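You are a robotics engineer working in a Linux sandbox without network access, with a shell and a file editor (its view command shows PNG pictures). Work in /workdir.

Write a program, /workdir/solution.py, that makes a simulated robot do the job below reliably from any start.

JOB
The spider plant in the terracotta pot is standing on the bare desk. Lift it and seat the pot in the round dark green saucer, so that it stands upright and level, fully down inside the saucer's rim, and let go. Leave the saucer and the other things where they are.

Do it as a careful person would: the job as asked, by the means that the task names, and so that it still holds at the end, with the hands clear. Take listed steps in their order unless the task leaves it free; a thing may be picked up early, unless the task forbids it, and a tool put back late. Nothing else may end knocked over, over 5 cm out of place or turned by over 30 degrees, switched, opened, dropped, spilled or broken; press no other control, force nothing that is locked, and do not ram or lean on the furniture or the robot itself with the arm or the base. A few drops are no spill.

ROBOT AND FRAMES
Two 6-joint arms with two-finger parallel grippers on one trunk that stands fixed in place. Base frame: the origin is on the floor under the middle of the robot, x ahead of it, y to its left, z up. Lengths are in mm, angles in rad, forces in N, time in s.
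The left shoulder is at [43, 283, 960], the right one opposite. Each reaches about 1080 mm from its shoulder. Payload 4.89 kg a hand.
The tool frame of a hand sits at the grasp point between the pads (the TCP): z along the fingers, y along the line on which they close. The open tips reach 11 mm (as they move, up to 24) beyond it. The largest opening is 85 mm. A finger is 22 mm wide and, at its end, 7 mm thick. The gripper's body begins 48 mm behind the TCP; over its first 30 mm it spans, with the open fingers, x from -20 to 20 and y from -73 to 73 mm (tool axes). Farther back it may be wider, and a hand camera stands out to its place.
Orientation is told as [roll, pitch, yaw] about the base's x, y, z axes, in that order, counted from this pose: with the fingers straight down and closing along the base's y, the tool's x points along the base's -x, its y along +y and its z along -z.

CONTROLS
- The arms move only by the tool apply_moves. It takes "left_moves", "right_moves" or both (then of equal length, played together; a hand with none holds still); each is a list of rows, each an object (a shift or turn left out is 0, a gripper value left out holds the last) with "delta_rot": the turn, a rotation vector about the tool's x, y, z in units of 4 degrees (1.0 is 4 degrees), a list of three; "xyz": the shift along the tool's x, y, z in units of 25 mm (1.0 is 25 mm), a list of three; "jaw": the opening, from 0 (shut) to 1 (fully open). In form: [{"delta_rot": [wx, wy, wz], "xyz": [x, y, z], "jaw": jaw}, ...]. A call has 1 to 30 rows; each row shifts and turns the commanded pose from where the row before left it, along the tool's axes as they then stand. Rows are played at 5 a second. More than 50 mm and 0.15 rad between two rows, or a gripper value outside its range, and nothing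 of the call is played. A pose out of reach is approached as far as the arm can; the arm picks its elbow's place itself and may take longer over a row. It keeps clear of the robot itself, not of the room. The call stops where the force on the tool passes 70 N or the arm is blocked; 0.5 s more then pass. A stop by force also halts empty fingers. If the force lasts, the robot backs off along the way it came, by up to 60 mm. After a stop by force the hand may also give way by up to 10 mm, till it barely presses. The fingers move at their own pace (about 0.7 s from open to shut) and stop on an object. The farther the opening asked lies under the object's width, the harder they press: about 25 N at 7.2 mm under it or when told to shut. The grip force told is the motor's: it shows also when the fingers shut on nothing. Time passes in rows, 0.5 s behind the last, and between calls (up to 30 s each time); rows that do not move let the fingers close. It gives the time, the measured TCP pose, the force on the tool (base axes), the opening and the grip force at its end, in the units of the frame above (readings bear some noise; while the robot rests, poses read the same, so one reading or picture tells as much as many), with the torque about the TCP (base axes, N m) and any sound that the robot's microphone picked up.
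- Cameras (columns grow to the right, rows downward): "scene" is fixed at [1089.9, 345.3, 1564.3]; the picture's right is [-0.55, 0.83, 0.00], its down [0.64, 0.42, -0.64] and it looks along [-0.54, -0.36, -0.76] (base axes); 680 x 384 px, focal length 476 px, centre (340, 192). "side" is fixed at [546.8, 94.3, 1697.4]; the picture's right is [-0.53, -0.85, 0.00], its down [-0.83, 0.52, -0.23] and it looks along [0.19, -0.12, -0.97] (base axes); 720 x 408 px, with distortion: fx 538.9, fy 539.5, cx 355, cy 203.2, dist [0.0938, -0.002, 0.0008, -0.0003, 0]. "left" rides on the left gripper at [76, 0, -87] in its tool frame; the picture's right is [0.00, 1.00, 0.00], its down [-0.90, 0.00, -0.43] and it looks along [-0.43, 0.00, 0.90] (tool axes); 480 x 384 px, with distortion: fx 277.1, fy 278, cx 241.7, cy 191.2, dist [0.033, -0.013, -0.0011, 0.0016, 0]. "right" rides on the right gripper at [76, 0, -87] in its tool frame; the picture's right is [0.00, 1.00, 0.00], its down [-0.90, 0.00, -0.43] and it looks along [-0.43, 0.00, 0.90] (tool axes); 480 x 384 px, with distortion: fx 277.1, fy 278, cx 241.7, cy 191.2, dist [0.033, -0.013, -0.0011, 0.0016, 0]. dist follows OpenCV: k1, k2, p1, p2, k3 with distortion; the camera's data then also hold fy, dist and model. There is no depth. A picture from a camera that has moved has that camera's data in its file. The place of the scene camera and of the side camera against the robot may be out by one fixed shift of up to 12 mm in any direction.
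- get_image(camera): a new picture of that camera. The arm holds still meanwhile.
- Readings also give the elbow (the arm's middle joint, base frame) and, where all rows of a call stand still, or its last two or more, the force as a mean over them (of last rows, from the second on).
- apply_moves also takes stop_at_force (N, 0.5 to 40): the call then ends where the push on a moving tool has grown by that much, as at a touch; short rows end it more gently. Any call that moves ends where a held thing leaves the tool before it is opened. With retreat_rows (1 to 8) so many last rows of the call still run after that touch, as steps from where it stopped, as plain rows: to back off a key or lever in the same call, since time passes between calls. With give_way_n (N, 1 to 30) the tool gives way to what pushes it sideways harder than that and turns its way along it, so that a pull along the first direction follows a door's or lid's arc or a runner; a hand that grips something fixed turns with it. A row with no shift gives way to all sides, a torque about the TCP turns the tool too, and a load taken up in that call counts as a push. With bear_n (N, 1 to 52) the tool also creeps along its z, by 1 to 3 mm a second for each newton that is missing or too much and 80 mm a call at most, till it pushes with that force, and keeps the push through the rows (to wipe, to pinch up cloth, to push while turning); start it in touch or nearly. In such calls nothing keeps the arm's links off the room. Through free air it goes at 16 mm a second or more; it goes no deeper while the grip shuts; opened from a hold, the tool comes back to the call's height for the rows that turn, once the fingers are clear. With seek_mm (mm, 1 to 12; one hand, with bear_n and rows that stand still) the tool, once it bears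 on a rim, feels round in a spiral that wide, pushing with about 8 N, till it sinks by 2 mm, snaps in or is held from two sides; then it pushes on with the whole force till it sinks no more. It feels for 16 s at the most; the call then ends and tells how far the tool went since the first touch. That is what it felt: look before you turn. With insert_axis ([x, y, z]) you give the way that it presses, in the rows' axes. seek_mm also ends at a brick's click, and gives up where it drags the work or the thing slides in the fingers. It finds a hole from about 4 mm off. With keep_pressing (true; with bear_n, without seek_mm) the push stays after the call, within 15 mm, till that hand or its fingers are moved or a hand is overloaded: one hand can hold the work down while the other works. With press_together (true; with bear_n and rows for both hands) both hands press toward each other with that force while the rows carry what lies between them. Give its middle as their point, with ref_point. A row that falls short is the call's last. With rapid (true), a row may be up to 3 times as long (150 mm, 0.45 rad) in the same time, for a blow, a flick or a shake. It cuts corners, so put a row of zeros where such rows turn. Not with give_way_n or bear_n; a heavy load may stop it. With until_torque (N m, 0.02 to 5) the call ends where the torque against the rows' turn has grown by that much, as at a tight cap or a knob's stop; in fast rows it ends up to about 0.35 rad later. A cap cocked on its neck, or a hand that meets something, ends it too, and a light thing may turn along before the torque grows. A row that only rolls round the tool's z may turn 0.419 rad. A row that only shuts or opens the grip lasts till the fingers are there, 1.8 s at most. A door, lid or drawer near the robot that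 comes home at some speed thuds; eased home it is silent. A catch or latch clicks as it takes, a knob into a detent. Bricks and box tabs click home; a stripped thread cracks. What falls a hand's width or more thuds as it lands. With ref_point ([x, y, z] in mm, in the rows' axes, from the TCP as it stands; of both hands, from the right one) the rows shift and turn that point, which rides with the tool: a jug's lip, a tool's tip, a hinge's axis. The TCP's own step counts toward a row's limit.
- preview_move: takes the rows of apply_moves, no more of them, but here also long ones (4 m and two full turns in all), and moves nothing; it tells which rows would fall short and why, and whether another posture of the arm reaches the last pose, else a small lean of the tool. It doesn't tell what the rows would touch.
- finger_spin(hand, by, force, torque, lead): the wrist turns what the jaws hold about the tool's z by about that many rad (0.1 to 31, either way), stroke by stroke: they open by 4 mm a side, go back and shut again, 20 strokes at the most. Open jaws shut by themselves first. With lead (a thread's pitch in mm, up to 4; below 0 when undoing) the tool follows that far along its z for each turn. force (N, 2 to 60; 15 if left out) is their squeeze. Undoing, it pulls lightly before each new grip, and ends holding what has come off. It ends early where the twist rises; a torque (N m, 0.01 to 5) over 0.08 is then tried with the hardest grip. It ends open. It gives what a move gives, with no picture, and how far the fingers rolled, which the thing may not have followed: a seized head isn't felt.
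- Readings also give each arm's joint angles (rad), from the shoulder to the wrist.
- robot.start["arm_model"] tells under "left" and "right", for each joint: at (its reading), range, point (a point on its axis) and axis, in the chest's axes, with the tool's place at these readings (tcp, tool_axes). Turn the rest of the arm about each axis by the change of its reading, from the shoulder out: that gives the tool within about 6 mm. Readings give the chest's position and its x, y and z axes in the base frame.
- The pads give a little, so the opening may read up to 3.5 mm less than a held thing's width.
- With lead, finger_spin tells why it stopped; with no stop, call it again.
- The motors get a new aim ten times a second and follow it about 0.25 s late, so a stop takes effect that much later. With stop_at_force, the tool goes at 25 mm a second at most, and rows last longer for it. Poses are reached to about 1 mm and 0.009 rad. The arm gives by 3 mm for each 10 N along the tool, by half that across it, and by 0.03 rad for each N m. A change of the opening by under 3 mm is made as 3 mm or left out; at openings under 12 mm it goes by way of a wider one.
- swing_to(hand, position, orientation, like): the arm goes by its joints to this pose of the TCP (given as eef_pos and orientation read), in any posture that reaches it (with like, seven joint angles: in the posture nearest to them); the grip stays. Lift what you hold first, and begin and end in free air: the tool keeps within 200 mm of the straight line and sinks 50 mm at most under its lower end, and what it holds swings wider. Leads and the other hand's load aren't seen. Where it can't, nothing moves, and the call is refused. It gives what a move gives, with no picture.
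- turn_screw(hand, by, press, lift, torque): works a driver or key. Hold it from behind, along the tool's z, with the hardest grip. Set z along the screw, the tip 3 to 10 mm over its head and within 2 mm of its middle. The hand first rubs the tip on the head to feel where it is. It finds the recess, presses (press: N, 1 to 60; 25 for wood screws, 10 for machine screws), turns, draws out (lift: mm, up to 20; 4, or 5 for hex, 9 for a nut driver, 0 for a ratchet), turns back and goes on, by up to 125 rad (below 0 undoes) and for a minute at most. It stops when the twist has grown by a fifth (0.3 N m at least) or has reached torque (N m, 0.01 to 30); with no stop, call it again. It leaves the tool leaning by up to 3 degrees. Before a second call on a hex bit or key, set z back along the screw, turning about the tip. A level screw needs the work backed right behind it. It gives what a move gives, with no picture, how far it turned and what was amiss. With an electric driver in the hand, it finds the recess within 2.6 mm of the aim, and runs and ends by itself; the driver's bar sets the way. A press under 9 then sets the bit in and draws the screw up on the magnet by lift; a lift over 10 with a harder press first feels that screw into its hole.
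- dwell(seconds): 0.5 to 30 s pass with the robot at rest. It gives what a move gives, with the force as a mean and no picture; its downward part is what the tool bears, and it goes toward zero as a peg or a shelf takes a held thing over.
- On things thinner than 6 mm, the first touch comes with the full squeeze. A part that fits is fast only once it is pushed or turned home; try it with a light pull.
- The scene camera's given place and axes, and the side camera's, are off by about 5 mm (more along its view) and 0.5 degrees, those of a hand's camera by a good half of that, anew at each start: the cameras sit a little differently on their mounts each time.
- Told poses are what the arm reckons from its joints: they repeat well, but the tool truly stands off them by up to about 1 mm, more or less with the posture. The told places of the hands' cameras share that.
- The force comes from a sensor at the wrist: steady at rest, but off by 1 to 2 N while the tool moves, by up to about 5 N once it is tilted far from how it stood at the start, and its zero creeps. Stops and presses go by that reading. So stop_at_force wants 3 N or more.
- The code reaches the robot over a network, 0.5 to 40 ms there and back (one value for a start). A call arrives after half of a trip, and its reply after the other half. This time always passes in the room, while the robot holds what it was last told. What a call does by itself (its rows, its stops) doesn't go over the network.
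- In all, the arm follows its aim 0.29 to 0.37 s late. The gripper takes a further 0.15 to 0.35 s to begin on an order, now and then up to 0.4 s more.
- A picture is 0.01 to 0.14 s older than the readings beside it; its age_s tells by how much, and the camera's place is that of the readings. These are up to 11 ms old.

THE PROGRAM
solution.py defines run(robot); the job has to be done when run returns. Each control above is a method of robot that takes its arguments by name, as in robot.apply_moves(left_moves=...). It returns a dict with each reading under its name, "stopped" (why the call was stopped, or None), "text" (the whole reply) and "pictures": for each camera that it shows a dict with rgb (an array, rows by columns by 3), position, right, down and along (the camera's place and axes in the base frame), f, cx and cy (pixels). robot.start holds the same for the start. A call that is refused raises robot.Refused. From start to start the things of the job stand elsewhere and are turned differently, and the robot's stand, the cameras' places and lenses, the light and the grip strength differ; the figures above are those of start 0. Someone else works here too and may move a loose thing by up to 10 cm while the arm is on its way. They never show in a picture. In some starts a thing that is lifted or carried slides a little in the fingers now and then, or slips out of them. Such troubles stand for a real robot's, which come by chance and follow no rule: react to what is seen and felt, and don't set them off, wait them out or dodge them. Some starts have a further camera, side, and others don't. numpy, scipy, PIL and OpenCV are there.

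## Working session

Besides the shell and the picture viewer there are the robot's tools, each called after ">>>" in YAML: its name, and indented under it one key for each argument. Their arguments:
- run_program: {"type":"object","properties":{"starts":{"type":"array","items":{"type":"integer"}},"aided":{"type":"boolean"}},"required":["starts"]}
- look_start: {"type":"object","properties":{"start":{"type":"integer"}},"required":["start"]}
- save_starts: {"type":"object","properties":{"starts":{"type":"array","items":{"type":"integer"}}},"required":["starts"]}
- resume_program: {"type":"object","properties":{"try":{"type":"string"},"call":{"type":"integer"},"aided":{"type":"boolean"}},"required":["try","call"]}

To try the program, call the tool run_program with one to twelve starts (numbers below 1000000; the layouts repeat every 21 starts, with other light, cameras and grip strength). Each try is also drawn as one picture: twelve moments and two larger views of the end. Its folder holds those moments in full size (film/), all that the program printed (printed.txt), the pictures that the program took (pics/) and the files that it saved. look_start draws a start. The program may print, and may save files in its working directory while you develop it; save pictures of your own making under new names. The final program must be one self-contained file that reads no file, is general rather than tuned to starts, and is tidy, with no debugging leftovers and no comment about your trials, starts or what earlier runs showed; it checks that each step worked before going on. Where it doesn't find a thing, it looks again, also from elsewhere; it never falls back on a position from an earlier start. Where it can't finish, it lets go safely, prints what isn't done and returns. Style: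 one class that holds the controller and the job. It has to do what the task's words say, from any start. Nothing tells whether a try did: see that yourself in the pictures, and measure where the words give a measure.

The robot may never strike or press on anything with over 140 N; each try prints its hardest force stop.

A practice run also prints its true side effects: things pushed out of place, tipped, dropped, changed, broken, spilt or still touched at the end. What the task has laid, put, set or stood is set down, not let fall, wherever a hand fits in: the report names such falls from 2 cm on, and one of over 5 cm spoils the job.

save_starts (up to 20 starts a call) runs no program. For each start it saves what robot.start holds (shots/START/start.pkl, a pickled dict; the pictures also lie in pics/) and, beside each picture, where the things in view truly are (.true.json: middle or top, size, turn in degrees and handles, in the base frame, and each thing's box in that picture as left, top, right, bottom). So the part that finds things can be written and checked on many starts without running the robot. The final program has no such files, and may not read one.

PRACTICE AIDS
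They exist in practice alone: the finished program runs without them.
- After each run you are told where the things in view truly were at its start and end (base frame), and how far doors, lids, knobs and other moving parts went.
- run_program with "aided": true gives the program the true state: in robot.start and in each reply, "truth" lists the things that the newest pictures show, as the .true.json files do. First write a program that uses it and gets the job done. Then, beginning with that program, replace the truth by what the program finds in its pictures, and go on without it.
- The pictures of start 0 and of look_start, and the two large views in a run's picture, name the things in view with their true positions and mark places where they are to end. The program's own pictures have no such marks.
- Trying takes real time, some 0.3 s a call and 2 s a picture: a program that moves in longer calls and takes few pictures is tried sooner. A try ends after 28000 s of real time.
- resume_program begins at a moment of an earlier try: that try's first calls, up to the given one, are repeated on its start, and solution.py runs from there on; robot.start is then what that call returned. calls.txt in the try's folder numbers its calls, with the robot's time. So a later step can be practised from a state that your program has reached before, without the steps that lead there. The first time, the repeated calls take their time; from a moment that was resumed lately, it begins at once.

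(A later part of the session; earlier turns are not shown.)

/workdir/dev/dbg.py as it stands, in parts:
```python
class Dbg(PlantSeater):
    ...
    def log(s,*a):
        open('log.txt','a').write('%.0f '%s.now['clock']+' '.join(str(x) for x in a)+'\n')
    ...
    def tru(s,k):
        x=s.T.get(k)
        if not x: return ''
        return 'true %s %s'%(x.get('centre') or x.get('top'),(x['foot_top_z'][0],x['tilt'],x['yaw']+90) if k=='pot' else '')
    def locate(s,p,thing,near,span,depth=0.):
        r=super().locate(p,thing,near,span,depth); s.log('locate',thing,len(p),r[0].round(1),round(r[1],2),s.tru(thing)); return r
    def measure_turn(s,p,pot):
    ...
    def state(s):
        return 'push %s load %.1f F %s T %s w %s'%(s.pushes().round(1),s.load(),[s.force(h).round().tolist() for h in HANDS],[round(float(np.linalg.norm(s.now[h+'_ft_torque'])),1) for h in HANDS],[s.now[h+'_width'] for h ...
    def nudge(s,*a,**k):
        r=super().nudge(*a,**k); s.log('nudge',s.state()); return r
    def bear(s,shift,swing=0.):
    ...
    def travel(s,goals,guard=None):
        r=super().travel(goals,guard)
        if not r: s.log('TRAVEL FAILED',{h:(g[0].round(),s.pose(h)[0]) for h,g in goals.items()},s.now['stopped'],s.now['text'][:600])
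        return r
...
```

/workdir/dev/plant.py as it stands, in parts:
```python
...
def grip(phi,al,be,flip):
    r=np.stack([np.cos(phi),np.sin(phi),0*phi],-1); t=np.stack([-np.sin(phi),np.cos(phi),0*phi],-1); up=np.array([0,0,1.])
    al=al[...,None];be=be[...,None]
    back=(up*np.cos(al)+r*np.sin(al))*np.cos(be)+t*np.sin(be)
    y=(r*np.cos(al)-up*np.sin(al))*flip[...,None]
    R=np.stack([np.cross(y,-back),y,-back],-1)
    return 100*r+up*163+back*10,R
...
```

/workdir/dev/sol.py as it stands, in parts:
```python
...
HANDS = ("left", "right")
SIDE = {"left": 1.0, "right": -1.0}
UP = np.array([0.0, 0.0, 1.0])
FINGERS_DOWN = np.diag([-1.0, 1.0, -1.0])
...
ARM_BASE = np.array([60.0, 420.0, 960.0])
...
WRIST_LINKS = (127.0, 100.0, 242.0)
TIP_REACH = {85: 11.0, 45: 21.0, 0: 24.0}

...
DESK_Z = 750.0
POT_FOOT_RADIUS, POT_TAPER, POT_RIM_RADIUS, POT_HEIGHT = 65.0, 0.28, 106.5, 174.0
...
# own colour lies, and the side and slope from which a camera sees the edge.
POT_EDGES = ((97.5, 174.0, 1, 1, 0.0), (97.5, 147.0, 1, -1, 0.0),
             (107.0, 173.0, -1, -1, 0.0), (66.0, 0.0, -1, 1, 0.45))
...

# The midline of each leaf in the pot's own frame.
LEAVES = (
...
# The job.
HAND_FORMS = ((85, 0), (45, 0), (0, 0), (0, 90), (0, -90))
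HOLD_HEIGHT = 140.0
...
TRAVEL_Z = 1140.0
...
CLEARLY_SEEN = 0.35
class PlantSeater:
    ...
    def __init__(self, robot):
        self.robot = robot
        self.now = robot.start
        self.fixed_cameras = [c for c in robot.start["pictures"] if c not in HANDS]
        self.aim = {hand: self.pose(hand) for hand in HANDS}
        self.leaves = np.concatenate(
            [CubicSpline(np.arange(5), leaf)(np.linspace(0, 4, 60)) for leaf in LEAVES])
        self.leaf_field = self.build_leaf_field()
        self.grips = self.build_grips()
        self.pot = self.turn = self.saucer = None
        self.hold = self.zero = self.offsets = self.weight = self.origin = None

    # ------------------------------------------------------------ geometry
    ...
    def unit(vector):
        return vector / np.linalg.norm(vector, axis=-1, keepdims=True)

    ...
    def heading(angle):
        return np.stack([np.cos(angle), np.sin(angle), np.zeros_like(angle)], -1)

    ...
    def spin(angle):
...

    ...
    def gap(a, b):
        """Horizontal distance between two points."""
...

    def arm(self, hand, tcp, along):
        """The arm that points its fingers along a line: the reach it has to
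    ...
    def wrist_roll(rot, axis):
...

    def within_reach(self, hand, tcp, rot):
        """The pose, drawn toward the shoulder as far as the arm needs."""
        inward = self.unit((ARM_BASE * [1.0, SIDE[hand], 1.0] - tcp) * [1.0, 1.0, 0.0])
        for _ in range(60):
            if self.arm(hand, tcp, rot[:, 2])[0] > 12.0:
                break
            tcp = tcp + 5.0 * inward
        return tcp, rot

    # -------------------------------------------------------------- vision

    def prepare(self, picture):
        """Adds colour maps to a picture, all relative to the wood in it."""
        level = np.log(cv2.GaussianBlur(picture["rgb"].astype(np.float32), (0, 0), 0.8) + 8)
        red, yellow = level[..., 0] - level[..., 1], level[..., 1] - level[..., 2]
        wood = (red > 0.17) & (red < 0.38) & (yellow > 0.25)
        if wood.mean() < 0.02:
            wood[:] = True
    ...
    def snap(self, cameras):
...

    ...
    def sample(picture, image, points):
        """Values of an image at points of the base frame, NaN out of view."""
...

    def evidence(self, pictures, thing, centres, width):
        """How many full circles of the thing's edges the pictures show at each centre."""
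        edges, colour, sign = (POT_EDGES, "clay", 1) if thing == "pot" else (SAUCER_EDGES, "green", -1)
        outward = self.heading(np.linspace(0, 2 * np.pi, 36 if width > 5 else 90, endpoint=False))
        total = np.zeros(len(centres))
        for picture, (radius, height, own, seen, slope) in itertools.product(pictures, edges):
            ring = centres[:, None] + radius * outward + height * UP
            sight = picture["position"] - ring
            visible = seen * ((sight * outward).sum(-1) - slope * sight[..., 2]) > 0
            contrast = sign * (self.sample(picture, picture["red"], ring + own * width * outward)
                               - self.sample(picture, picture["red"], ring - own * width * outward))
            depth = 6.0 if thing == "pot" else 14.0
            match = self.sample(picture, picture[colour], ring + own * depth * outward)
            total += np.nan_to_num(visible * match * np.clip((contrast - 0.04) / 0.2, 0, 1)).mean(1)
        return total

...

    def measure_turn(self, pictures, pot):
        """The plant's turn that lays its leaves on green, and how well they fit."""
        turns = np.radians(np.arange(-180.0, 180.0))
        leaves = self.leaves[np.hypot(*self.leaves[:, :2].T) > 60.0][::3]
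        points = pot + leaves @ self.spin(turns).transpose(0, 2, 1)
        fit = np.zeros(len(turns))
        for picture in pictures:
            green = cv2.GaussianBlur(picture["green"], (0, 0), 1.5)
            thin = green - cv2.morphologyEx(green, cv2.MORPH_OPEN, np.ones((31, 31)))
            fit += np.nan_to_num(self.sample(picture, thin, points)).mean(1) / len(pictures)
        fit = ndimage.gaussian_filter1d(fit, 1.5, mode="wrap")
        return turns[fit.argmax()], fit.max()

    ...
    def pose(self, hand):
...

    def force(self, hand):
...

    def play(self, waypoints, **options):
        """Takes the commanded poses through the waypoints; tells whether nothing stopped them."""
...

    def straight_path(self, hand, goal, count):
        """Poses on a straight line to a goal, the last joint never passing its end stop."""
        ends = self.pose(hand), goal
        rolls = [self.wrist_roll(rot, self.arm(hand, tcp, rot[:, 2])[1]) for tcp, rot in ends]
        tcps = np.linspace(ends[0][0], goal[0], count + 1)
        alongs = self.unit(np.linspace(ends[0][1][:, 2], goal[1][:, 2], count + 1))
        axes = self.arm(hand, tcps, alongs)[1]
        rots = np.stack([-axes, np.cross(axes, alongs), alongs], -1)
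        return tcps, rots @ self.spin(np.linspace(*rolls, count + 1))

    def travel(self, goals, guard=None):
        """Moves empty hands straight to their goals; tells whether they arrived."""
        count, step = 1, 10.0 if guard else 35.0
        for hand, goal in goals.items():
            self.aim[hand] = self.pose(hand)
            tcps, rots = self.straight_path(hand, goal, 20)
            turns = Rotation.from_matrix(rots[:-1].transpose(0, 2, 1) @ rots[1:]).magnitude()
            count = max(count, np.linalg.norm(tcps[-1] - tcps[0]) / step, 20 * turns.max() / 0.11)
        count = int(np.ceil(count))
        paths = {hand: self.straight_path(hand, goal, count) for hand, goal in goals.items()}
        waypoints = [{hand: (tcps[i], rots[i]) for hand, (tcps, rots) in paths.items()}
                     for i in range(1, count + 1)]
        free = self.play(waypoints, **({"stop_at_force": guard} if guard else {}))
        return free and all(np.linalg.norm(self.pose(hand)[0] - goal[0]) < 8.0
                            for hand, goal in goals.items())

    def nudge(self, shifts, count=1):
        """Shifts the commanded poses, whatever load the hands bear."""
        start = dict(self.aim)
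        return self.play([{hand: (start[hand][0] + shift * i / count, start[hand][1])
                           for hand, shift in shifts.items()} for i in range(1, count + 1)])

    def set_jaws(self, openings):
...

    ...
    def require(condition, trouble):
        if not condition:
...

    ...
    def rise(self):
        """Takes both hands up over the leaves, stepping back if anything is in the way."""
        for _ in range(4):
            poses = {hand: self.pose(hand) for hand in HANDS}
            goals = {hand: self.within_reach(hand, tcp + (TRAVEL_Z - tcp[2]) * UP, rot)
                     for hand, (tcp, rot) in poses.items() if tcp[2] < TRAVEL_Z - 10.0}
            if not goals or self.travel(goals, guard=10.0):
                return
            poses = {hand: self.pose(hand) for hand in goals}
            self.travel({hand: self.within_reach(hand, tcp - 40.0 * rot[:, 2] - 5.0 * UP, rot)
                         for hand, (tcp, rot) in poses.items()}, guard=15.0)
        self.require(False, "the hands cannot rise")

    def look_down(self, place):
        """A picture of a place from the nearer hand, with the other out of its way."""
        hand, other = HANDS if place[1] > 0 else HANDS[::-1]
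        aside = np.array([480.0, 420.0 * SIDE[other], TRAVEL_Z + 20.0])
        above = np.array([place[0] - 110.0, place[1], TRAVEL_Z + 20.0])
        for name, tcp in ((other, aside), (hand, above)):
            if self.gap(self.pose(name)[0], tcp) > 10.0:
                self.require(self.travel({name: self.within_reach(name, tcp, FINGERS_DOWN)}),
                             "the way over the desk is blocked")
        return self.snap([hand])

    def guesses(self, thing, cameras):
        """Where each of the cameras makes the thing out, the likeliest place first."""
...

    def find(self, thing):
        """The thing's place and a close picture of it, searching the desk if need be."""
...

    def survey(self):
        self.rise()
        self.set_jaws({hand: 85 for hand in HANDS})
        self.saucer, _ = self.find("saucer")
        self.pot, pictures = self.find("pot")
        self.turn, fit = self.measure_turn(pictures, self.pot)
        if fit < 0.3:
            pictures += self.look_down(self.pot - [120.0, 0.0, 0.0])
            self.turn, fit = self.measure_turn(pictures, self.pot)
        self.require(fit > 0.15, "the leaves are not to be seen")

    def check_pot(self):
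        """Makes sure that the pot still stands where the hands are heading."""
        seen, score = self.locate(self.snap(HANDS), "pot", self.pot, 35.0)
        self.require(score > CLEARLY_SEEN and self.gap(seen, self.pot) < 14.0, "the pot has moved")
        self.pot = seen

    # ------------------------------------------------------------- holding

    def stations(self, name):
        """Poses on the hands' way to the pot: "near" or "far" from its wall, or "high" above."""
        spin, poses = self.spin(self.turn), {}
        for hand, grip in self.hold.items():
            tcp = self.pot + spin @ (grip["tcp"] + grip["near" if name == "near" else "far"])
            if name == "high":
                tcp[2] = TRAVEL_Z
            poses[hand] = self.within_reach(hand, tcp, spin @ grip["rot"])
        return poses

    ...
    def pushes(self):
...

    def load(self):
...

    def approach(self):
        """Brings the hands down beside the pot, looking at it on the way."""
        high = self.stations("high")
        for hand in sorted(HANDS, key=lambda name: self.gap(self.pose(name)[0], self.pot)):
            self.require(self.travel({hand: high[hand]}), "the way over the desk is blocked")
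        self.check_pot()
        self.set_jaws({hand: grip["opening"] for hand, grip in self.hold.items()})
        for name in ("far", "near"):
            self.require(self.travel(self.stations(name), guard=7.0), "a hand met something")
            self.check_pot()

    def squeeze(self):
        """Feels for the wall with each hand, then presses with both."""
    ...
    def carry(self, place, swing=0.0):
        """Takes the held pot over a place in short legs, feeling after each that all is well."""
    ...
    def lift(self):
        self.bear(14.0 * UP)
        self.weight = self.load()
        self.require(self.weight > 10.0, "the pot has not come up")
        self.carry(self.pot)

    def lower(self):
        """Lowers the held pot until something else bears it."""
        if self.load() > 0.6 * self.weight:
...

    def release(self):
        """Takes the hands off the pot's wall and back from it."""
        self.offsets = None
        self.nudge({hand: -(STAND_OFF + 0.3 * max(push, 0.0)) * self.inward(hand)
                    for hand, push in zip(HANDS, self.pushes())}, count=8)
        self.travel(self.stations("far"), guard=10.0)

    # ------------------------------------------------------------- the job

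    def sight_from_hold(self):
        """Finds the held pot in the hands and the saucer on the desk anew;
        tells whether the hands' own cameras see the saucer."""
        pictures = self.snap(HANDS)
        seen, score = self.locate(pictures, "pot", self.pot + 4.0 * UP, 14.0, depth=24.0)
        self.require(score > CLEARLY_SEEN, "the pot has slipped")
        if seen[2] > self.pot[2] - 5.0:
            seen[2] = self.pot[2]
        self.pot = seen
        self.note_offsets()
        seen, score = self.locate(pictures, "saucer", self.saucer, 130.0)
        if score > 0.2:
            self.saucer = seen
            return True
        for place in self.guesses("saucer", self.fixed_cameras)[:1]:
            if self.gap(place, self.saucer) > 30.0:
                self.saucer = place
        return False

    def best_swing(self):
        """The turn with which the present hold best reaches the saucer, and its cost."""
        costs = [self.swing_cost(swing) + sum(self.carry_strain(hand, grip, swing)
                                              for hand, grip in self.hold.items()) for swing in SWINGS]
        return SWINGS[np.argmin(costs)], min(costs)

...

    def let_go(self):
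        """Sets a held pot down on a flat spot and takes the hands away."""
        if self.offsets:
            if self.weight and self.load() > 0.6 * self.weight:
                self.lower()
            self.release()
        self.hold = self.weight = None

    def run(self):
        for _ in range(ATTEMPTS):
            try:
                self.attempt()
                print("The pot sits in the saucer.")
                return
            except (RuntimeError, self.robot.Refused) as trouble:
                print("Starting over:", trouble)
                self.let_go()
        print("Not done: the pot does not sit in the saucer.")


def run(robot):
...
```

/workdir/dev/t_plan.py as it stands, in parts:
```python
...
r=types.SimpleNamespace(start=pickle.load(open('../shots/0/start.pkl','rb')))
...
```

View /workdir/dev/z.jpg

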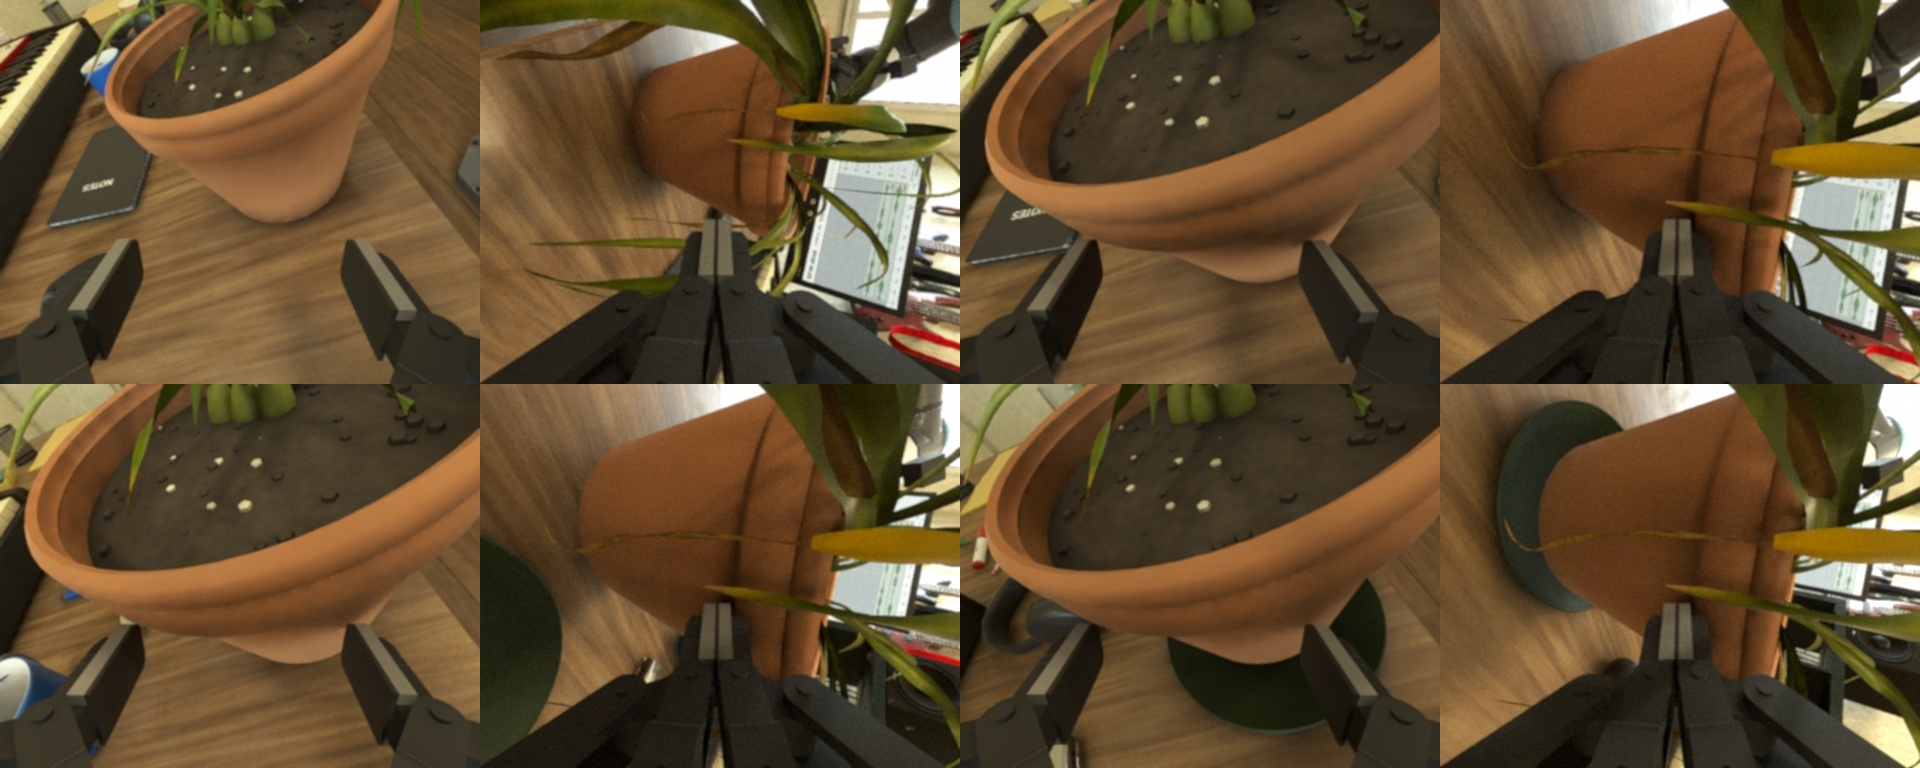

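```bash
cd /workdir/dev; python3 - <<'E'
s=open('sol.py').read()
def between(a,b,new):
    global s
    i=s.index(a);j=s.index(b,i); s=s[:i]+new+s[j:]
s=s.replace("{85: 11.0, 45: 21.0, 0: 24.0}","{85: 11.0, 0: 24.0}").replace("((85, 0), (45, 0), (0, 0)","((85, 0), (0, 0)")
between("    def within_reach","    # -------------------------------------------------------------- vision",'''    def within_reach(self, hand, tcps, alongs):
        """The points, drawn toward the shoulder as far as the arm needs."""
        inward = self.unit((ARM_BASE * [1.0, SIDE[hand], 1.0] - tcps) * [1.0, 1.0, 0.0])
        for _ in range(6):
            tcps = tcps + inward * np.maximum(7.0 - self.arm(hand, tcps, alongs)[0], 0.0)[:, None]
        return tcps

''')
between("    def evidence","    def measure_turn",'''    def edge_strength(self, picture, thing, edge, points, outward, width):
        """How clearly, from 0 to 1, an edge of the thing runs through each point."""
        colour, sign, depth = ("clay", 1, 6.0) if thing == "pot" else ("green", -1, 14.0)
        own, seen, slope = edge[2:]
        sight = picture["position"] - points
        visible = seen * ((sight * outward).sum(-1) - slope * sight[..., 2]) > 0
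        contrast = sign * (self.sample(picture, picture["red"], points + own * width * outward)
                           - self.sample(picture, picture["red"], points - own * width * outward))
        match = self.sample(picture, picture[colour], points + own * depth * outward)
        return np.nan_to_num(visible * match * np.tanh(np.maximum(contrast - 0.04, 0.0) / 0.14))

    def evidence(self, pictures, thing, centres, width):
        """How many full circles of the thing's edges the pictures show at each centre."""
        outward = self.heading(np.radians(np.arange(0.0, 360.0, 9.0)))
        return sum(
            self.edge_strength(picture, thing, edge, centres[:, None] + edge[0] * outward + edge[1] * UP,
                               outward, width).mean(1)
            for picture in pictures for edge in EDGES[thing])

    def refine(self, pictures, thing, centre):
        """Shifts a centre so that the thing's edges lie best on those in the pictures."""
        outward = self.heading(np.radians(np.arange(0.0, 360.0, 3.0)))
        offsets = np.arange(-12.0, 12.1, 1.0)
        weights, errors = [], []
        for picture, edge in itertools.product(pictures, EDGES[thing]):
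            points = centre + (edge[0] + offsets[:, None, None]) * outward + edge[1] * UP
            strength = self.edge_strength(picture, thing, edge, points, outward, 3.0)
            sharp = strength ** 6 + 1e-12
            weights.append(strength.max(0) ** 2)
            errors.append(offsets @ sharp / sharp.sum(0))
        normals = np.tile(outward[:, :2], (len(weights), 1))
        weights, errors, shift = np.concatenate(weights), np.concatenate(errors), np.zeros(2)
        for _ in range(8):
            trust = weights / (1.0 + ((errors - normals @ shift) / 5.0) ** 2)
            shift = np.linalg.solve(normals.T * trust @ normals + 0.2 * np.eye(2), normals.T * trust @ errors)
        return centre + [*shift, 0.0]

    def locate(self, pictures, thing, near, span):
        """The thing's best place within a span of a point, and the evidence for it."""
        axes = [6.0 * np.arange(-count, count + 1) for count in np.broadcast_to(span, 2) // 6]
        centres = near + np.array(list(itertools.product(*axes, [0.0])))
        scores = self.evidence(pictures, thing, centres, 7.0)
        centre = self.refine(pictures, thing, centres[scores.argmax()])
        return self.refine(pictures, thing, centre), scores.max()

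    def pot_height(self, pictures):
        """The height at which the pictures show the held pot, and the evidence for it."""
        centres = self.pot + np.outer(np.arange(-45.0, 15.0), UP)
        scores = ndimage.gaussian_filter1d(self.evidence(pictures, "pot", centres, 5.0), 2.0)
        return centres[scores.argmax(), 2], scores.max()

''')
between("POT_EDGES = ","# The midline",'''EDGES = {"pot": ((97.5, 174.0, 1, 1, 0.0), (97.5, 147.0, 1, -1, 0.0),
                 (107.0, 173.0, -1, -1, 0.0), (66.0, 0.0, -1, 1, 0.45)),
         "saucer": ((97.5, 17.0, -1, 1, -50.0),)}

''')
between("    def straight_path","    def nudge",'''    def straight_path(self, hand, goal, count):
        """Poses on a straight line to a goal, as far as the arm reaches them,
        with the last joint never passing its end stop."""
        ends = self.pose(hand), goal
        alongs = self.unit(np.linspace(*(rot[:, 2] for _, rot in ends), count + 1))
        tcps = self.within_reach(hand, np.linspace(*(tcp for tcp, _ in ends), count + 1), alongs)
        axes = self.arm(hand, tcps, alongs)[1]
        rolls = self.wrist_roll(ends[0][1], axes[0]), self.wrist_roll(ends[1][1], axes[-1])
        rots = np.stack([-axes, np.cross(axes, alongs), alongs], -1)
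        return tcps, rots @ self.spin(np.linspace(*rolls, count + 1))

    def travel(self, goals, guard=None):
        """Moves empty hands to their goals, stopping at a touch if guarded;
        tells whether they arrived."""
        count, step = 1, 10.0 if guard else 35.0
        for hand, goal in goals.items():
            self.aim[hand] = self.pose(hand)
            tcps, rots = self.straight_path(hand, goal, 20)
            shifts = np.linalg.norm(np.diff(tcps, axis=0), axis=1)
            turns = Rotation.from_matrix(rots[:-1].transpose(0, 2, 1) @ rots[1:]).magnitude()
            count = max(count, int(20 * max(shifts.max() / step, turns.max() / 0.11)) + 1)
        paths = {hand: self.straight_path(hand, goal, count) for hand, goal in goals.items()}
        waypoints = [{hand: (tcps[i], rots[i]) for hand, (tcps, rots) in paths.items()}
                     for i in range(1, count + 1)]
        free = self.play(waypoints, **({"stop_at_force": guard} if guard else {}))
        return free and all(np.linalg.norm(self.pose(hand)[0] - tcps[-1]) < 8.0
                            for hand, (tcps, _) in paths.items())

''')
s=s.replace("self.within_reach(hand, tcp + (TRAVEL_Z - tcp[2]) * UP, rot)","(tcp + (TRAVEL_Z - tcp[2]) * UP, rot)").replace("self.within_reach(hand, tcp - 40.0 * rot[:, 2] - 5.0 * UP, rot)","(tcp - 40.0 * rot[:, 2] - 20.0 * UP, rot)").replace("self.within_reach(name, tcp, FINGERS_DOWN)","(tcp, FINGERS_DOWN)").replace("self.within_reach(hand, tcp, spin @ grip[\"rot\"])","tcp, spin @ grip[\"rot\"]")
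between("    def survey","    # ------------------------------------------------------------- holding",'''    def survey(self):
        """Finds the pot, its turn and the saucer."""
        self.rise()
        self.set_jaws({hand: 85 for hand in HANDS})
        self.pot, pictures = self.find("pot")
        self.turn, fit = self.measure_turn(pictures, self.pot)
        if fit < 0.3:
            pictures += self.look_down(self.pot - [120.0, 0.0, 0.0])
            self.turn, fit = self.measure_turn(pictures, self.pot)
        self.require(fit > 0.15, "the leaves are not to be seen")
        self.saucer, score = self.locate(pictures + self.snap(self.fixed_cameras), "saucer", self.pot, 100.0)
        if score < CLEARLY_SEEN:
            self.saucer, _ = self.find("saucer")

    def check_pot(self):
        """Makes sure that the pot still stands where the hands are heading."""
        seen, score = self.locate(self.snap(HANDS), "pot", self.pot, 36.0)
        self.require(score > CLEARLY_SEEN and self.gap(seen, self.pot) < 13.0, "the pot has moved")
        self.pot = (self.pot + seen) / 2

''')
s=s.replace('''        self.check_pot()
        self.note_offsets()
        self.origin = self.pot

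    def note_offsets(self):
        self.offsets = {hand: (self.pose(hand)[0] - self.pot) @ self.spin(self.turn) for hand in HANDS}
''','''        self.check_pot()
        self.offsets = {hand: (self.pose(hand)[0] - self.pot) @ spin for hand in HANDS}
        self.origin = self.pot
''')
s=s.replace('''"the pot has not come up")
        self.carry(self.pot)
''','''"the pot has not come up")
        self.carry(self.pot)
        self.sight_error = self.pot_height(self.snap(HANDS))[0] - self.pot[2]
''')
between("    def release","    def best_swing",'''    def release(self):
        """Takes the hands off the pot's wall and back from it."""
        self.nudge({hand: -(4.0 + 0.3 * max(push, 0.0)) * self.inward(hand)
                    for hand, push in zip(HANDS, self.pushes())}, count=6)
        self.zero = self.offsets = self.weight = None
        for name in ("near", "far"):
            self.travel(self.stations(name), guard=10.0)

    # ------------------------------------------------------------- the job

    def sight_from_hold(self):
        """Sees how far the pot has slid in the hands and where the saucer is now;
        tells whether the hands' own cameras see the saucer."""
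        pictures = self.snap(HANDS)
        height, score = self.pot_height(pictures)
        slid = self.pot[2] + self.sight_error - height
        self.require(score > 0.25 and slid < 20.0, "the pot has slipped")
        if slid > 3.0:
            self.pot = self.pot - slid * UP
            self.offsets = {hand: offset + slid * UP for hand, offset in self.offsets.items()}
            self.carry(self.pot)
        seen, score = self.locate(pictures, "saucer", self.saucer, 130.0)
        if score > 0.2:
            self.saucer = seen if self.gap(seen, self.saucer) > 12.0 else (seen + self.saucer) / 2
            return True
        for place in self.guesses("saucer", self.fixed_cameras)[:1]:
            if self.gap(place, self.saucer) > 30.0:
                self.saucer = place
        return False

''')
s=s.replace('''< 4.0:
                return
            self.carry(self.pot)
''','''< 4.0:
                return
''')
between("    def let_go","    def run(self)",'''    def let_go(self):
        """Sets a held pot down on a flat spot and takes the hands away."""
        if self.weight and self.load() > 0.6 * self.weight:
            self.lower()
        if self.zero:
            self.release()
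        elif self.hold and self.pose("left")[0][2] < DESK_Z + POT_HEIGHT:
            self.travel(self.stations("far"), guard=10.0)
        self.hold = None

''')
s=s.replace("self.weight = self.origin = None","self.weight = self.origin = None\n        self.sight_error = 0.0")
open('sol.py','w').write(s)
d=open('dbg.py').read()
d=d.replace("near,span,depth=0.)","near,span)").replace("near,span,depth)","near,span)")
d=d.replace("    def measure_turn","    def pot_height(s,p):\n        r=super().pot_height(p); s.log('height',r[0].round(1),round(r[1],2),'belief',s.pot.round(1),s.tru('pot')); return r\n    def measure_turn")
d=d.replace("s.log('nudge',s.state())","(s.pushes().max()>20 or not r or len(a)>1 or k) and s.log('nudge',s.state(),s.now['stopped'] or '')").replace(",s.now['text'][:600]","")
d=d.replace("'push %s load %.1f F %s T %s w %s'%(s.pushes().round(1),s.load(),[s.force(h).round().tolist() for h in HANDS],","'push %s load %.1f net %.0f T %s w %s'%(s.pushes().round(1),s.load(),np.hypot(*(s.force('left')+s.force('right'))[:2]),")
open('dbg.py','w').write(d)
E
python3 t_plan.py 4 7 11 15; cat sol.py dbg.py > ../solution.py; python3 t_vis.py
cat > t3.py <<'E'
from t_plan import *
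from util import load,glob
A=sorted(glob.glob('../runs/010_start13/pics/*_left.png')+glob.glob('../runs/010_start13/pics/*_right.png'))
for k in range(4,26,2):
    P=[S.prepare(load(f)) for f in A[k:k+2]]
    if k<12: e,sc=S.locate(P,'pot',np.array([800,271,750.]),36)
    else: e,sc=S.locate(P,'saucer',np.array([799,-309,750.]),130)
    print(A[k][-13:],e.round(1),round(sc,2))
E
python3 t3.py
```

```text
1.55617356300354 (120, 252)
4 0 3.3 sw0 | az90 [35, 15, 85, 0, 75] cl41 sp125,44 c1.1 | az258 [25, 0, 85, 0, 75] cl23 sp50,154 c0.3 
7 45 5.2 sw-30 | az129 [25, 0, 85, 0, 75] cl56 sp426,43 c0.4 | az306 [25, -15, 85, 0, 35] cl20 sp63,135 c2.5 
11 35 2.7 sw0 | az116 [35, 0, 85, 0, 75] cl53 sp326,220 c0.2 | az296 [25, -15, 85, 0, 35] cl20 sp65,87 c2.5 
15 37 14.8 sw-15 | az126 [25, 15, 85, 0, 75] cl46 sp346,15 c5.2 | az301 [25, -45, 0, 0, 75] cl23 sp45,140 c6.8 
1.677356481552124
1.43815016746521 (120, 252)
('scene', 'pot') [10.4 16.1 24.9] [0.55 0.68 0.95] []
('scene', 'turn') [1. 2. 3.] [0.35 0.39 0.52] []
('scene', 'saucer') [ 8.9 18.6 25.5] [0.79 0.91 0.95] [[25.5, 0.95, 30.0]]
('side', 'pot') [ 8.4 11.9 16.6] [0.91 0.98 1.09] []
('side', 'turn') [1. 1. 1.] [0.37 0.47 0.54] []
('side', 'saucer') [ 7.7 11.8 14.9] [0.86 0.94 0.96] []
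0.2795891761779785
1.3750460147857666 (120, 252)
/018_left.png [796.4 265.  750. ] 1.37
/024_left.png [801.1 269.  750. ] 0.86
/027_left.png [803.7 270.3 750. ] 0.66
/044_left.png [804.2 271.4 750. ] 0.71
/060_left.png [ 791.1 -313.9  750. ] 0.3
/070_left.png [ 796.8 -308.7  750. ] 0.67
/077_left.png [ 796.  -311.5  750. ] 0.69
/084_left.png [ 796.9 -309.1  750. ] 0.66
/090_left.png [ 795.7 -311.1  750. ] 0.68
/097_left.png [ 796.8 -309.2  750. ] 0.69
128_right.png [ 796.5 -309.9  750. ] 0.68
```

>>> run_program:
  starts: [15,18,4,7]
  aided: true

```text
start 15: the program ran to its end; ended at 536 s after 378 calls; force stops 0; side effects: none; picture: runs/011_start15/film.png
truly, at the start (base frame, mm): spider plant middle [843.0, 238.0, 846.0], turned -53.0 degrees; saucer top [848.0, -444.0, 754.0], turned -95.0 degrees; plant saucer middle [848.0, -444.0, 760.0], turned -95.0 degrees; spider plant leaf one middle [592.0, 229.0, 942.0], turned to 0.1 degrees (shut -50.0, open 12.0)
truly, at the end (base frame, mm): spider plant middle [853.0, 234.0, 846.0], turned -51.0 degrees; saucer top [848.0, -444.0, 754.0], turned -95.0 degrees; spider plant leaf fifteen middle [833.0, 100.0, 930.0], turned to 0.0 degrees (shut -50.0, open 12.0); spider plant leaf eighteen middle [787.0, 88.0, 891.0], turned to -0.0 degrees (shut -50.0, open 12.0); spider plant leaf seventeen middle [765.0, 92.0, 882.0], turned to -0.6 degrees (shut -50.0, open 12.0); spider plant leaf sixteen middle [771.0, 108.0, 886.0], turned to -0.0 degrees (shut -50.0, open 12.0); thin dead leaf middle [790.0, 144.0, 871.0], turned -51.0 degrees; spider plant leaf twelve middle [869.0, 159.0, 987.0], turned to -0.1 degrees (shut -50.0, open 12.0); spider plant leaf twenty-one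 middle [854.0, 273.0, 938.0], turned to -0.1 degrees (shut -50.0, open 12.0); spider plant leaf fourteen middle [896.0, 183.0, 947.0], turned to -0.0 degrees (shut -50.0, open 12.0); spider plant leaf thirteen middle [884.0, 180.0, 969.0], turned to -0.0 degrees (shut -50.0, open 12.0); spider plant leaf nineteen middle [856.0, 245.0, 950.0], turned to -0.0 degrees (shut -50.0, open 12.0); spider plant leaf twenty middle [878.0, 244.0, 938.0], turned to -0.1 degrees (shut -50.0, open 12.0); spider plant leaf seven middle [733.0, 255.0, 958.0], turned to -0.0 degrees (shut -50.0, open 12.0); spider plant leaf eleven middle [886.0, 244.0, 1017.0], turned to -0.1 degrees (shut -50.0, open 12.0); spider plant leaf nine middle [774.0, 202.0, 985.0], turned to 0.0 degrees (shut -50.0, open 12.0)
truly, parts that move: spider plant leaf one turns from -50 (shut) to 12 (open) degrees: 0.1 at the start, -0.2 to 0.1 on the way, -0.2 at the end; spider plant leaf nine turns from -50 (shut) to 12 (open) degrees: 0.2 at the start, 0 to 0.2 on the way, 0 at the end; spider plant leaf eight turns from -50 (shut) to 12 (open) degrees: 0.4 at the start, 0.1 to 0.4 on the way, 0.1 at the end; spider plant leaf ten turns from -50 (shut) to 12 (open) degrees: 0.1 at the start, -0 to 0.1 on the way, -0 at the end; spider plant leaf seven turns from -50 (shut) to 12 (open) degrees: 0.2 at the start, 0 to 0.2 on the way, -0 at the end; spider plant leaf eleven turns from -50 (shut) to 12 (open) degrees: 0.1 at the start, -0.1 to 0.1 on the way, -0.1 at the end; spider plant leaf twelve turns from -50 (shut) to 12 (open) degrees: 0.1 at the start, -0.1 to 0.1 on the way, -0.1 at the end; spider plant leaf nineteen turns from -50 (shut) to 12 (open) degrees: 0.2 at the start, 0 to 0.2 on the way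, -0 at the end
Starting over: the saucer is out of this hold's reach
Starting over: the saucer is out of this hold's reach
Starting over: the saucer is out of this hold's reach
Starting over: the saucer is out of this hold's reach
Starting over: the saucer is out of this hold's reach
Starting over: the saucer is out of this hold's reach
Not done: the pot does not sit in the saucer.

start 18: the program ran to its end; ended at 580 s after 379 calls; force stops 1, the hardest at 79 N; side effects: none; picture: runs/011_start18/film.png
truly, at the start (base frame, mm): spider plant middle [809.0, 362.0, 846.0], turned -2.0 degrees; saucer top [804.0, -36.0, 754.0], turned 84.0 degrees; spider plant leaf twenty-one middle [781.0, 389.0, 938.0], turned to 0.2 degrees (shut -50.0, open 12.0); spider plant leaf eleven middle [824.0, 394.0, 1016.0], turned to 0.2 degrees (shut -50.0, open 12.0); spider plant leaf seven middle [714.0, 287.0, 958.0], turned to 0.3 degrees (shut -50.0, open 12.0); spider plant leaf ten middle [824.0, 367.0, 1021.0], turned to 0.2 degrees (shut -50.0, open 12.0); spider plant leaf nineteen middle [803.0, 372.0, 949.0], turned to 0.2 degrees (shut -50.0, open 12.0); spider plant leaf twenty middle [818.0, 388.0, 938.0], turned to 0.2 degrees (shut -50.0, open 12.0); spider plant leaf eight middle [768.0, 278.0, 971.0], turned to 0.4 degrees (shut -50.0, open 12.0); spider plant leaf nine middle [781.0, 282.0, 985.0], turned to 0.3 degrees (shut -50.0, open 12.0); spider plant leaf one middle [656.0, 163.0, 942.0], turned to 0.1 degrees (shut -50.0, open 12.0); spider plant leaf thirteen middle [870.0, 350.0, 969.0], turned to 0.2 degrees (shut -50.0, open 12.0); spider plant leaf fourteen middle [876.0, 360.0, 947.0], turned to 0.2 degrees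 (shut -50.0, open 12.0); spider plant leaf twelve middle [876.0, 324.0, 987.0], turned to 0.2 degrees (shut -50.0, open 12.0); spider plant leaf two middle [678.0, 169.0, 883.0], turned to 0.3 degrees (shut -50.0, open 12.0); long dead leaf middle [743.0, 250.0, 853.0], turned -2.0 degrees
truly, at the end (base frame, mm): spider plant middle [816.0, -43.0, 850.0], turned 8.0 degrees; spider plant leaf eleven middle [824.0, -9.0, 1021.0], turned to -0.1 degrees (shut -50.0, open 12.0); spider plant leaf nine middle [801.0, -127.0, 989.0], turned to 0.0 degrees (shut -50.0, open 12.0); spider plant leaf eight middle [790.0, -132.0, 976.0], turned to 0.1 degrees (shut -50.0, open 12.0); spider plant leaf ten middle [829.0, -36.0, 1025.0], turned to -0.0 degrees (shut -50.0, open 12.0); spider plant leaf twelve middle [888.0, -69.0, 991.0], turned to -0.1 degrees (shut -50.0, open 12.0); spider plant leaf seven middle [735.0, -133.0, 963.0], turned to -0.0 degrees (shut -50.0, open 12.0); spider plant leaf one middle [699.0, -265.0, 947.0], turned to -0.2 degrees (shut -50.0, open 12.0); spider plant leaf fifteen middle [919.0, -130.0, 934.0], turned to 0.0 degrees (shut -50.0, open 12.0); thin dead leaf middle [859.0, -143.0, 875.0], turned 8.0 degrees; spider plant leaf three middle [762.0, -219.0, 899.0], turned to -3.6 degrees (shut -50.0, open 12.0); spider plant leaf twenty middle [820.0, -16.0, 942.0], turned to -0.1 degrees (shut -50.0, open 12.0); spider plant leaf twenty-one middle [783.0, -21.0, 943.0], turned to -0.1 degrees (shut -50.0, open 12.0); spider plant leaf nineteen middle [808.0, -34.0, 954.0], turned to -0.0 degrees (shut -50.0, open 12.0); spider plant leaf sixteen middle [880.0, -179.0, 890.0], turned to -0.0 degrees (shut -50.0, open 12.0); spider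 plant leaf eighteen middle [905.0, -175.0, 895.0], turned to -0.0 degrees (shut -50.0, open 12.0)
truly, parts that move: spider plant leaf twenty-one turns from -50 (shut) to 12 (open) degrees: 0.2 at the start, -0.1 to 0.2 on the way, -0.1 at the end; spider plant leaf eleven turns from -50 (shut) to 12 (open) degrees: 0.2 at the start, -0.1 to 0.2 on the way, -0.1 at the end; spider plant leaf seven turns from -50 (shut) to 12 (open) degrees: 0.3 at the start, -4.9 to 0.3 on the way, -0 at the end; spider plant leaf ten turns from -50 (shut) to 12 (open) degrees: 0.2 at the start, -0.1 to 0.2 on the way, -0 at the end; spider plant leaf nineteen turns from -50 (shut) to 12 (open) degrees: 0.2 at the start, 0 to 0.2 on the way, -0 at the end; spider plant leaf twenty turns from -50 (shut) to 12 (open) degrees: 0.2 at the start, -0.1 to 0.2 on the way, -0.1 at the end; spider plant leaf eight turns from -50 (shut) to 12 (open) degrees: 0.4 at the start, 0.1 to 0.4 on the way, 0.1 at the end; spider plant leaf nine turns from -50 (shut) to 12 (open) degrees: 0.3 at the start, 0 to 0.3 on the way, 0 at the end
Starting over: the saucer is out of this hold's reach
Starting over: the saucer is out of this hold's reach
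Starting over: the saucer is out of this hold's reach
Starting over: the arms were stopped: stopped in row 3 (right hand): the force on the tool passed its limit at 79 N (the readings are from after the stop); the commanded pose is now the measured one
Starting over: the pot has slipped
The pot sits in the saucer.

start 4: the program ran to its end; ended at 110 s after 82 calls; force stops 0; side effects: none; picture: runs/011_start4/film.png
truly, at the start (base frame, mm): spider plant middle [901.0, 250.0, 846.0], turned -90.0 degrees; saucer top [858.0, -306.0, 754.0], turned 61.0 degrees; spider plant leaf one middle [696.0, 394.0, 942.0], turned to 0.1 degrees (shut -50.0, open 12.0); spider plant leaf two middle [703.0, 372.0, 883.0], turned to 0.3 degrees (shut -50.0, open 12.0); spider plant leaf three middle [735.0, 326.0, 887.0], turned to 0.3 degrees (shut -50.0, open 12.0); spider plant leaf seventeen middle [744.0, 196.0, 881.0], turned to 0.3 degrees (shut -50.0, open 12.0); spider plant leaf sixteen middle [758.0, 204.0, 886.0], turned to 0.3 degrees (shut -50.0, open 12.0); long dead leaf middle [786.0, 311.0, 853.0], turned -90.0 degrees; spider plant leaf eighteen middle [758.0, 179.0, 891.0], turned to 0.3 degrees (shut -50.0, open 12.0); spider plant leaf nine middle [819.0, 275.0, 985.0], turned to 0.2 degrees (shut -50.0, open 12.0); spider plant leaf six middle [738.0, 359.0, 881.0], turned to 0.2 degrees (shut -50.0, open 12.0); spider plant leaf five middle [726.0, 377.0, 878.0], turned to 0.2 degrees (shut -50.0, open 12.0); spider plant leaf eight middle [816.0, 287.0, 971.0], turned to 0.4 degrees (shut -50.0, open 12.0); spider plant leaf four middle [734.0, 366.0, 876.0], turned to 0.3 degrees (shut -50.0, open 12.0); thin dead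 leaf middle [796.0, 220.0, 871.0], turned -90.0 degrees; withered leaf end middle [766.0, 290.0, 868.0], turned to -0.0 degrees (shut -60.0, open 60.0)
truly, at the end (base frame, mm): spider plant middle [857.0, -306.0, 850.0], turned -88.0 degrees; saucer top [858.0, -306.0, 754.0], turned 62.0 degrees; spider plant leaf twelve middle [824.0, -376.0, 991.0], turned to -0.1 degrees (shut -50.0, open 12.0); spider plant leaf seven middle [775.0, -217.0, 963.0], turned to -0.0 degrees (shut -50.0, open 12.0); spider plant leaf thirteen middle [849.0, -368.0, 973.0], turned to -0.0 degrees (shut -50.0, open 12.0); spider plant leaf ten middle [862.0, -320.0, 1025.0], turned to -0.0 degrees (shut -50.0, open 12.0); spider plant leaf eleven middle [889.0, -318.0, 1021.0], turned to -0.1 degrees (shut -50.0, open 12.0); spider plant leaf nine middle [774.0, -284.0, 989.0], turned to 0.0 degrees (shut -50.0, open 12.0); spider plant leaf fourteen middle [860.0, -373.0, 951.0], turned to -0.0 degrees (shut -50.0, open 12.0); spider plant leaf eight middle [770.0, -272.0, 976.0], turned to 0.1 degrees (shut -50.0, open 12.0); spider plant leaf fifteen middle [760.0, -401.0, 934.0], turned to 0.0 degrees (shut -50.0, open 12.0); spider plant leaf twenty-one middle [881.0, -275.0, 943.0], turned to -0.1 degrees (shut -50.0, open 12.0); spider plant leaf nineteen middle [866.0, -299.0, 954.0], turned to -0.0 degrees (shut -50.0, open 12.0); spider plant leaf twenty middle [883.0, -313.0, 942.0], turned to -0.1 degrees (shut -50.0, open 12.0); spider plant leaf one middle [646.0, -169.0, 947.0], turned to -0.1 degrees (shut -50.0, open 12.0); spider plant leaf eighteen middle [716.0, -382.0, 895.0], turned to -0.0 degrees (shut -50.0, open 12.0)
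truly, parts that move: spider plant leaf one turns from -50 (shut) to 12 (open) degrees: 0.1 at the start, -0.1 to 0.1 on the way, -0.1 at the end; spider plant leaf two turns from -50 (shut) to 12 (open) degrees: 0.3 at the start, 0.3 to 0.3 on the way, 0.3 at the end; spider plant leaf three turns from -50 (shut) to 12 (open) degrees: 0.3 at the start, 0.3 to 0.3 on the way, 0.3 at the end; spider plant leaf seventeen turns from -50 (shut) to 12 (open) degrees: 0.3 at the start, 0 to 0.3 on the way, -0 at the end; spider plant leaf sixteen turns from -50 (shut) to 12 (open) degrees: 0.3 at the start, 0 to 0.3 on the way, -0 at the end; spider plant leaf eighteen turns from -50 (shut) to 12 (open) degrees: 0.3 at the start, 0 to 0.3 on the way, -0 at the end; spider plant leaf nine turns from -50 (shut) to 12 (open) degrees: 0.2 at the start, 0 to 0.2 on the way, 0 at the end; spider plant leaf six turns from -50 (shut) to 12 (open) degrees: 0.2 at the start, -0.1 to 0.2 on the way, -0.1 at the end
The pot sits in the saucer.

start 7: the program ran to its end; ended at 115 s after 84 calls; force stops 0; side effects: none; picture: runs/011_start7/film.png
truly, at the start (base frame, mm): spider plant middle [737.0, 99.0, 846.0], turned -45.0 degrees; saucer top [757.0, -445.0, 754.0], turned -13.0 degrees; spider plant leaf seven middle [616.0, 109.0, 958.0], turned to 0.3 degrees (shut -50.0, open 12.0); spider plant leaf nine middle [662.0, 59.0, 985.0], turned to 0.3 degrees (shut -50.0, open 12.0); spider plant leaf eight middle [650.0, 66.0, 971.0], turned to 0.4 degrees (shut -50.0, open 12.0); spider plant leaf one middle [490.0, 57.0, 942.0], turned to 0.1 degrees (shut -50.0, open 12.0); long dead leaf middle [612.0, 61.0, 853.0], turned -45.0 degrees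; spider plant leaf three middle [566.0, 36.0, 887.0], turned to 0.3 degrees (shut -50.0, open 12.0); spider plant leaf six middle [544.0, 62.0, 881.0], turned to 0.2 degrees (shut -50.0, open 12.0); spider plant leaf ten middle [751.0, 93.0, 1021.0], turned to 0.2 degrees (shut -50.0, open 12.0); spider plant leaf five middle [523.0, 66.0, 878.0], turned to 0.2 degrees (shut -50.0, open 12.0); spider plant leaf four middle [537.0, 64.0, 876.0], turned to 0.3 degrees (shut -50.0, open 12.0); spider plant leaf two middle [510.0, 46.0, 883.0], turned to 0.3 degrees (shut -50.0, open 12.0); spider plant leaf eleven middle [770.0, 112.0, 1016.0], turned to 0.2 degrees (shut -50.0, open 12.0); spider plant leaf nineteen middle [740.0, 110.0, 949.0], turned to 0.2 degrees (shut -50.0, open 12.0); withered leaf end middle [613.0, 32.0, 868.0], turned to 0.0 degrees (shut -60.0, open 60.0)
truly, at the end (base frame, mm): spider plant middle [756.0, -444.0, 850.0], turned -78.0 degrees; spider plant leaf twelve middle [735.0, -518.0, 991.0], turned to -0.1 degrees (shut -50.0, open 12.0); spider plant leaf ten middle [764.0, -456.0, 1025.0], turned to -0.0 degrees (shut -50.0, open 12.0); spider plant leaf thirteen middle [758.0, -506.0, 973.0], turned to -0.0 degrees (shut -50.0, open 12.0); spider plant leaf eleven middle [790.0, -450.0, 1021.0], turned to -0.1 degrees (shut -50.0, open 12.0); spider plant leaf fourteen middle [770.0, -509.0, 951.0], turned to -0.0 degrees (shut -50.0, open 12.0); spider plant leaf fifteen middle [675.0, -553.0, 934.0], turned to 0.0 degrees (shut -50.0, open 12.0); spider plant leaf seven middle [660.0, -369.0, 963.0], turned to -0.0 degrees (shut -50.0, open 12.0); spider plant leaf nine middle [671.0, -435.0, 989.0], turned to 0.0 degrees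 (shut -50.0, open 12.0); spider plant leaf nineteen middle [764.0, -435.0, 954.0], turned to -0.0 degrees (shut -50.0, open 12.0); spider plant leaf twenty middle [783.0, -446.0, 942.0], turned to -0.1 degrees (shut -50.0, open 12.0); spider plant leaf eight middle [665.0, -424.0, 976.0], turned to 0.1 degrees (shut -50.0, open 12.0); spider plant leaf twenty-one middle [775.0, -409.0, 943.0], turned to -0.1 degrees (shut -50.0, open 12.0); thin dead leaf middle [658.0, -494.0, 875.0], turned -78.0 degrees; spider plant leaf eighteen middle [630.0, -541.0, 895.0], turned to -0.0 degrees (shut -50.0, open 12.0); spider plant leaf sixteen middle [625.0, -516.0, 890.0], turned to -0.0 degrees (shut -50.0, open 12.0)
truly, parts that move: spider plant leaf seven turns from -50 (shut) to 12 (open) degrees: 0.3 at the start, 0 to 0.3 on the way, -0 at the end; spider plant leaf nine turns from -50 (shut) to 12 (open) degrees: 0.3 at the start, 0 to 0.3 on the way, 0 at the end; spider plant leaf eight turns from -50 (shut) to 12 (open) degrees: 0.4 at the start, 0.1 to 0.4 on the way, 0.1 at the end; spider plant leaf one turns from -50 (shut) to 12 (open) degrees: 0.1 at the start, 0.1 to 0.1 on the way, 0.1 at the end; spider plant leaf three turns from -50 (shut) to 12 (open) degrees: 0.3 at the start, 0.3 to 0.3 on the way, 0.3 at the end; spider plant leaf six turns from -50 (shut) to 12 (open) degrees: 0.2 at the start, 0.2 to 0.2 on the way, 0.2 at the end; spider plant leaf ten turns from -50 (shut) to 12 (open) degrees: 0.2 at the start, -0 to 0.2 on the way, -0 at the end; spider plant leaf five turns from -50 (shut) to 12 (open) degrees: 0.2 at the start, 0.2 to 0.2 on the way, 0.2 at the end
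The pot sits in the saucer.
```

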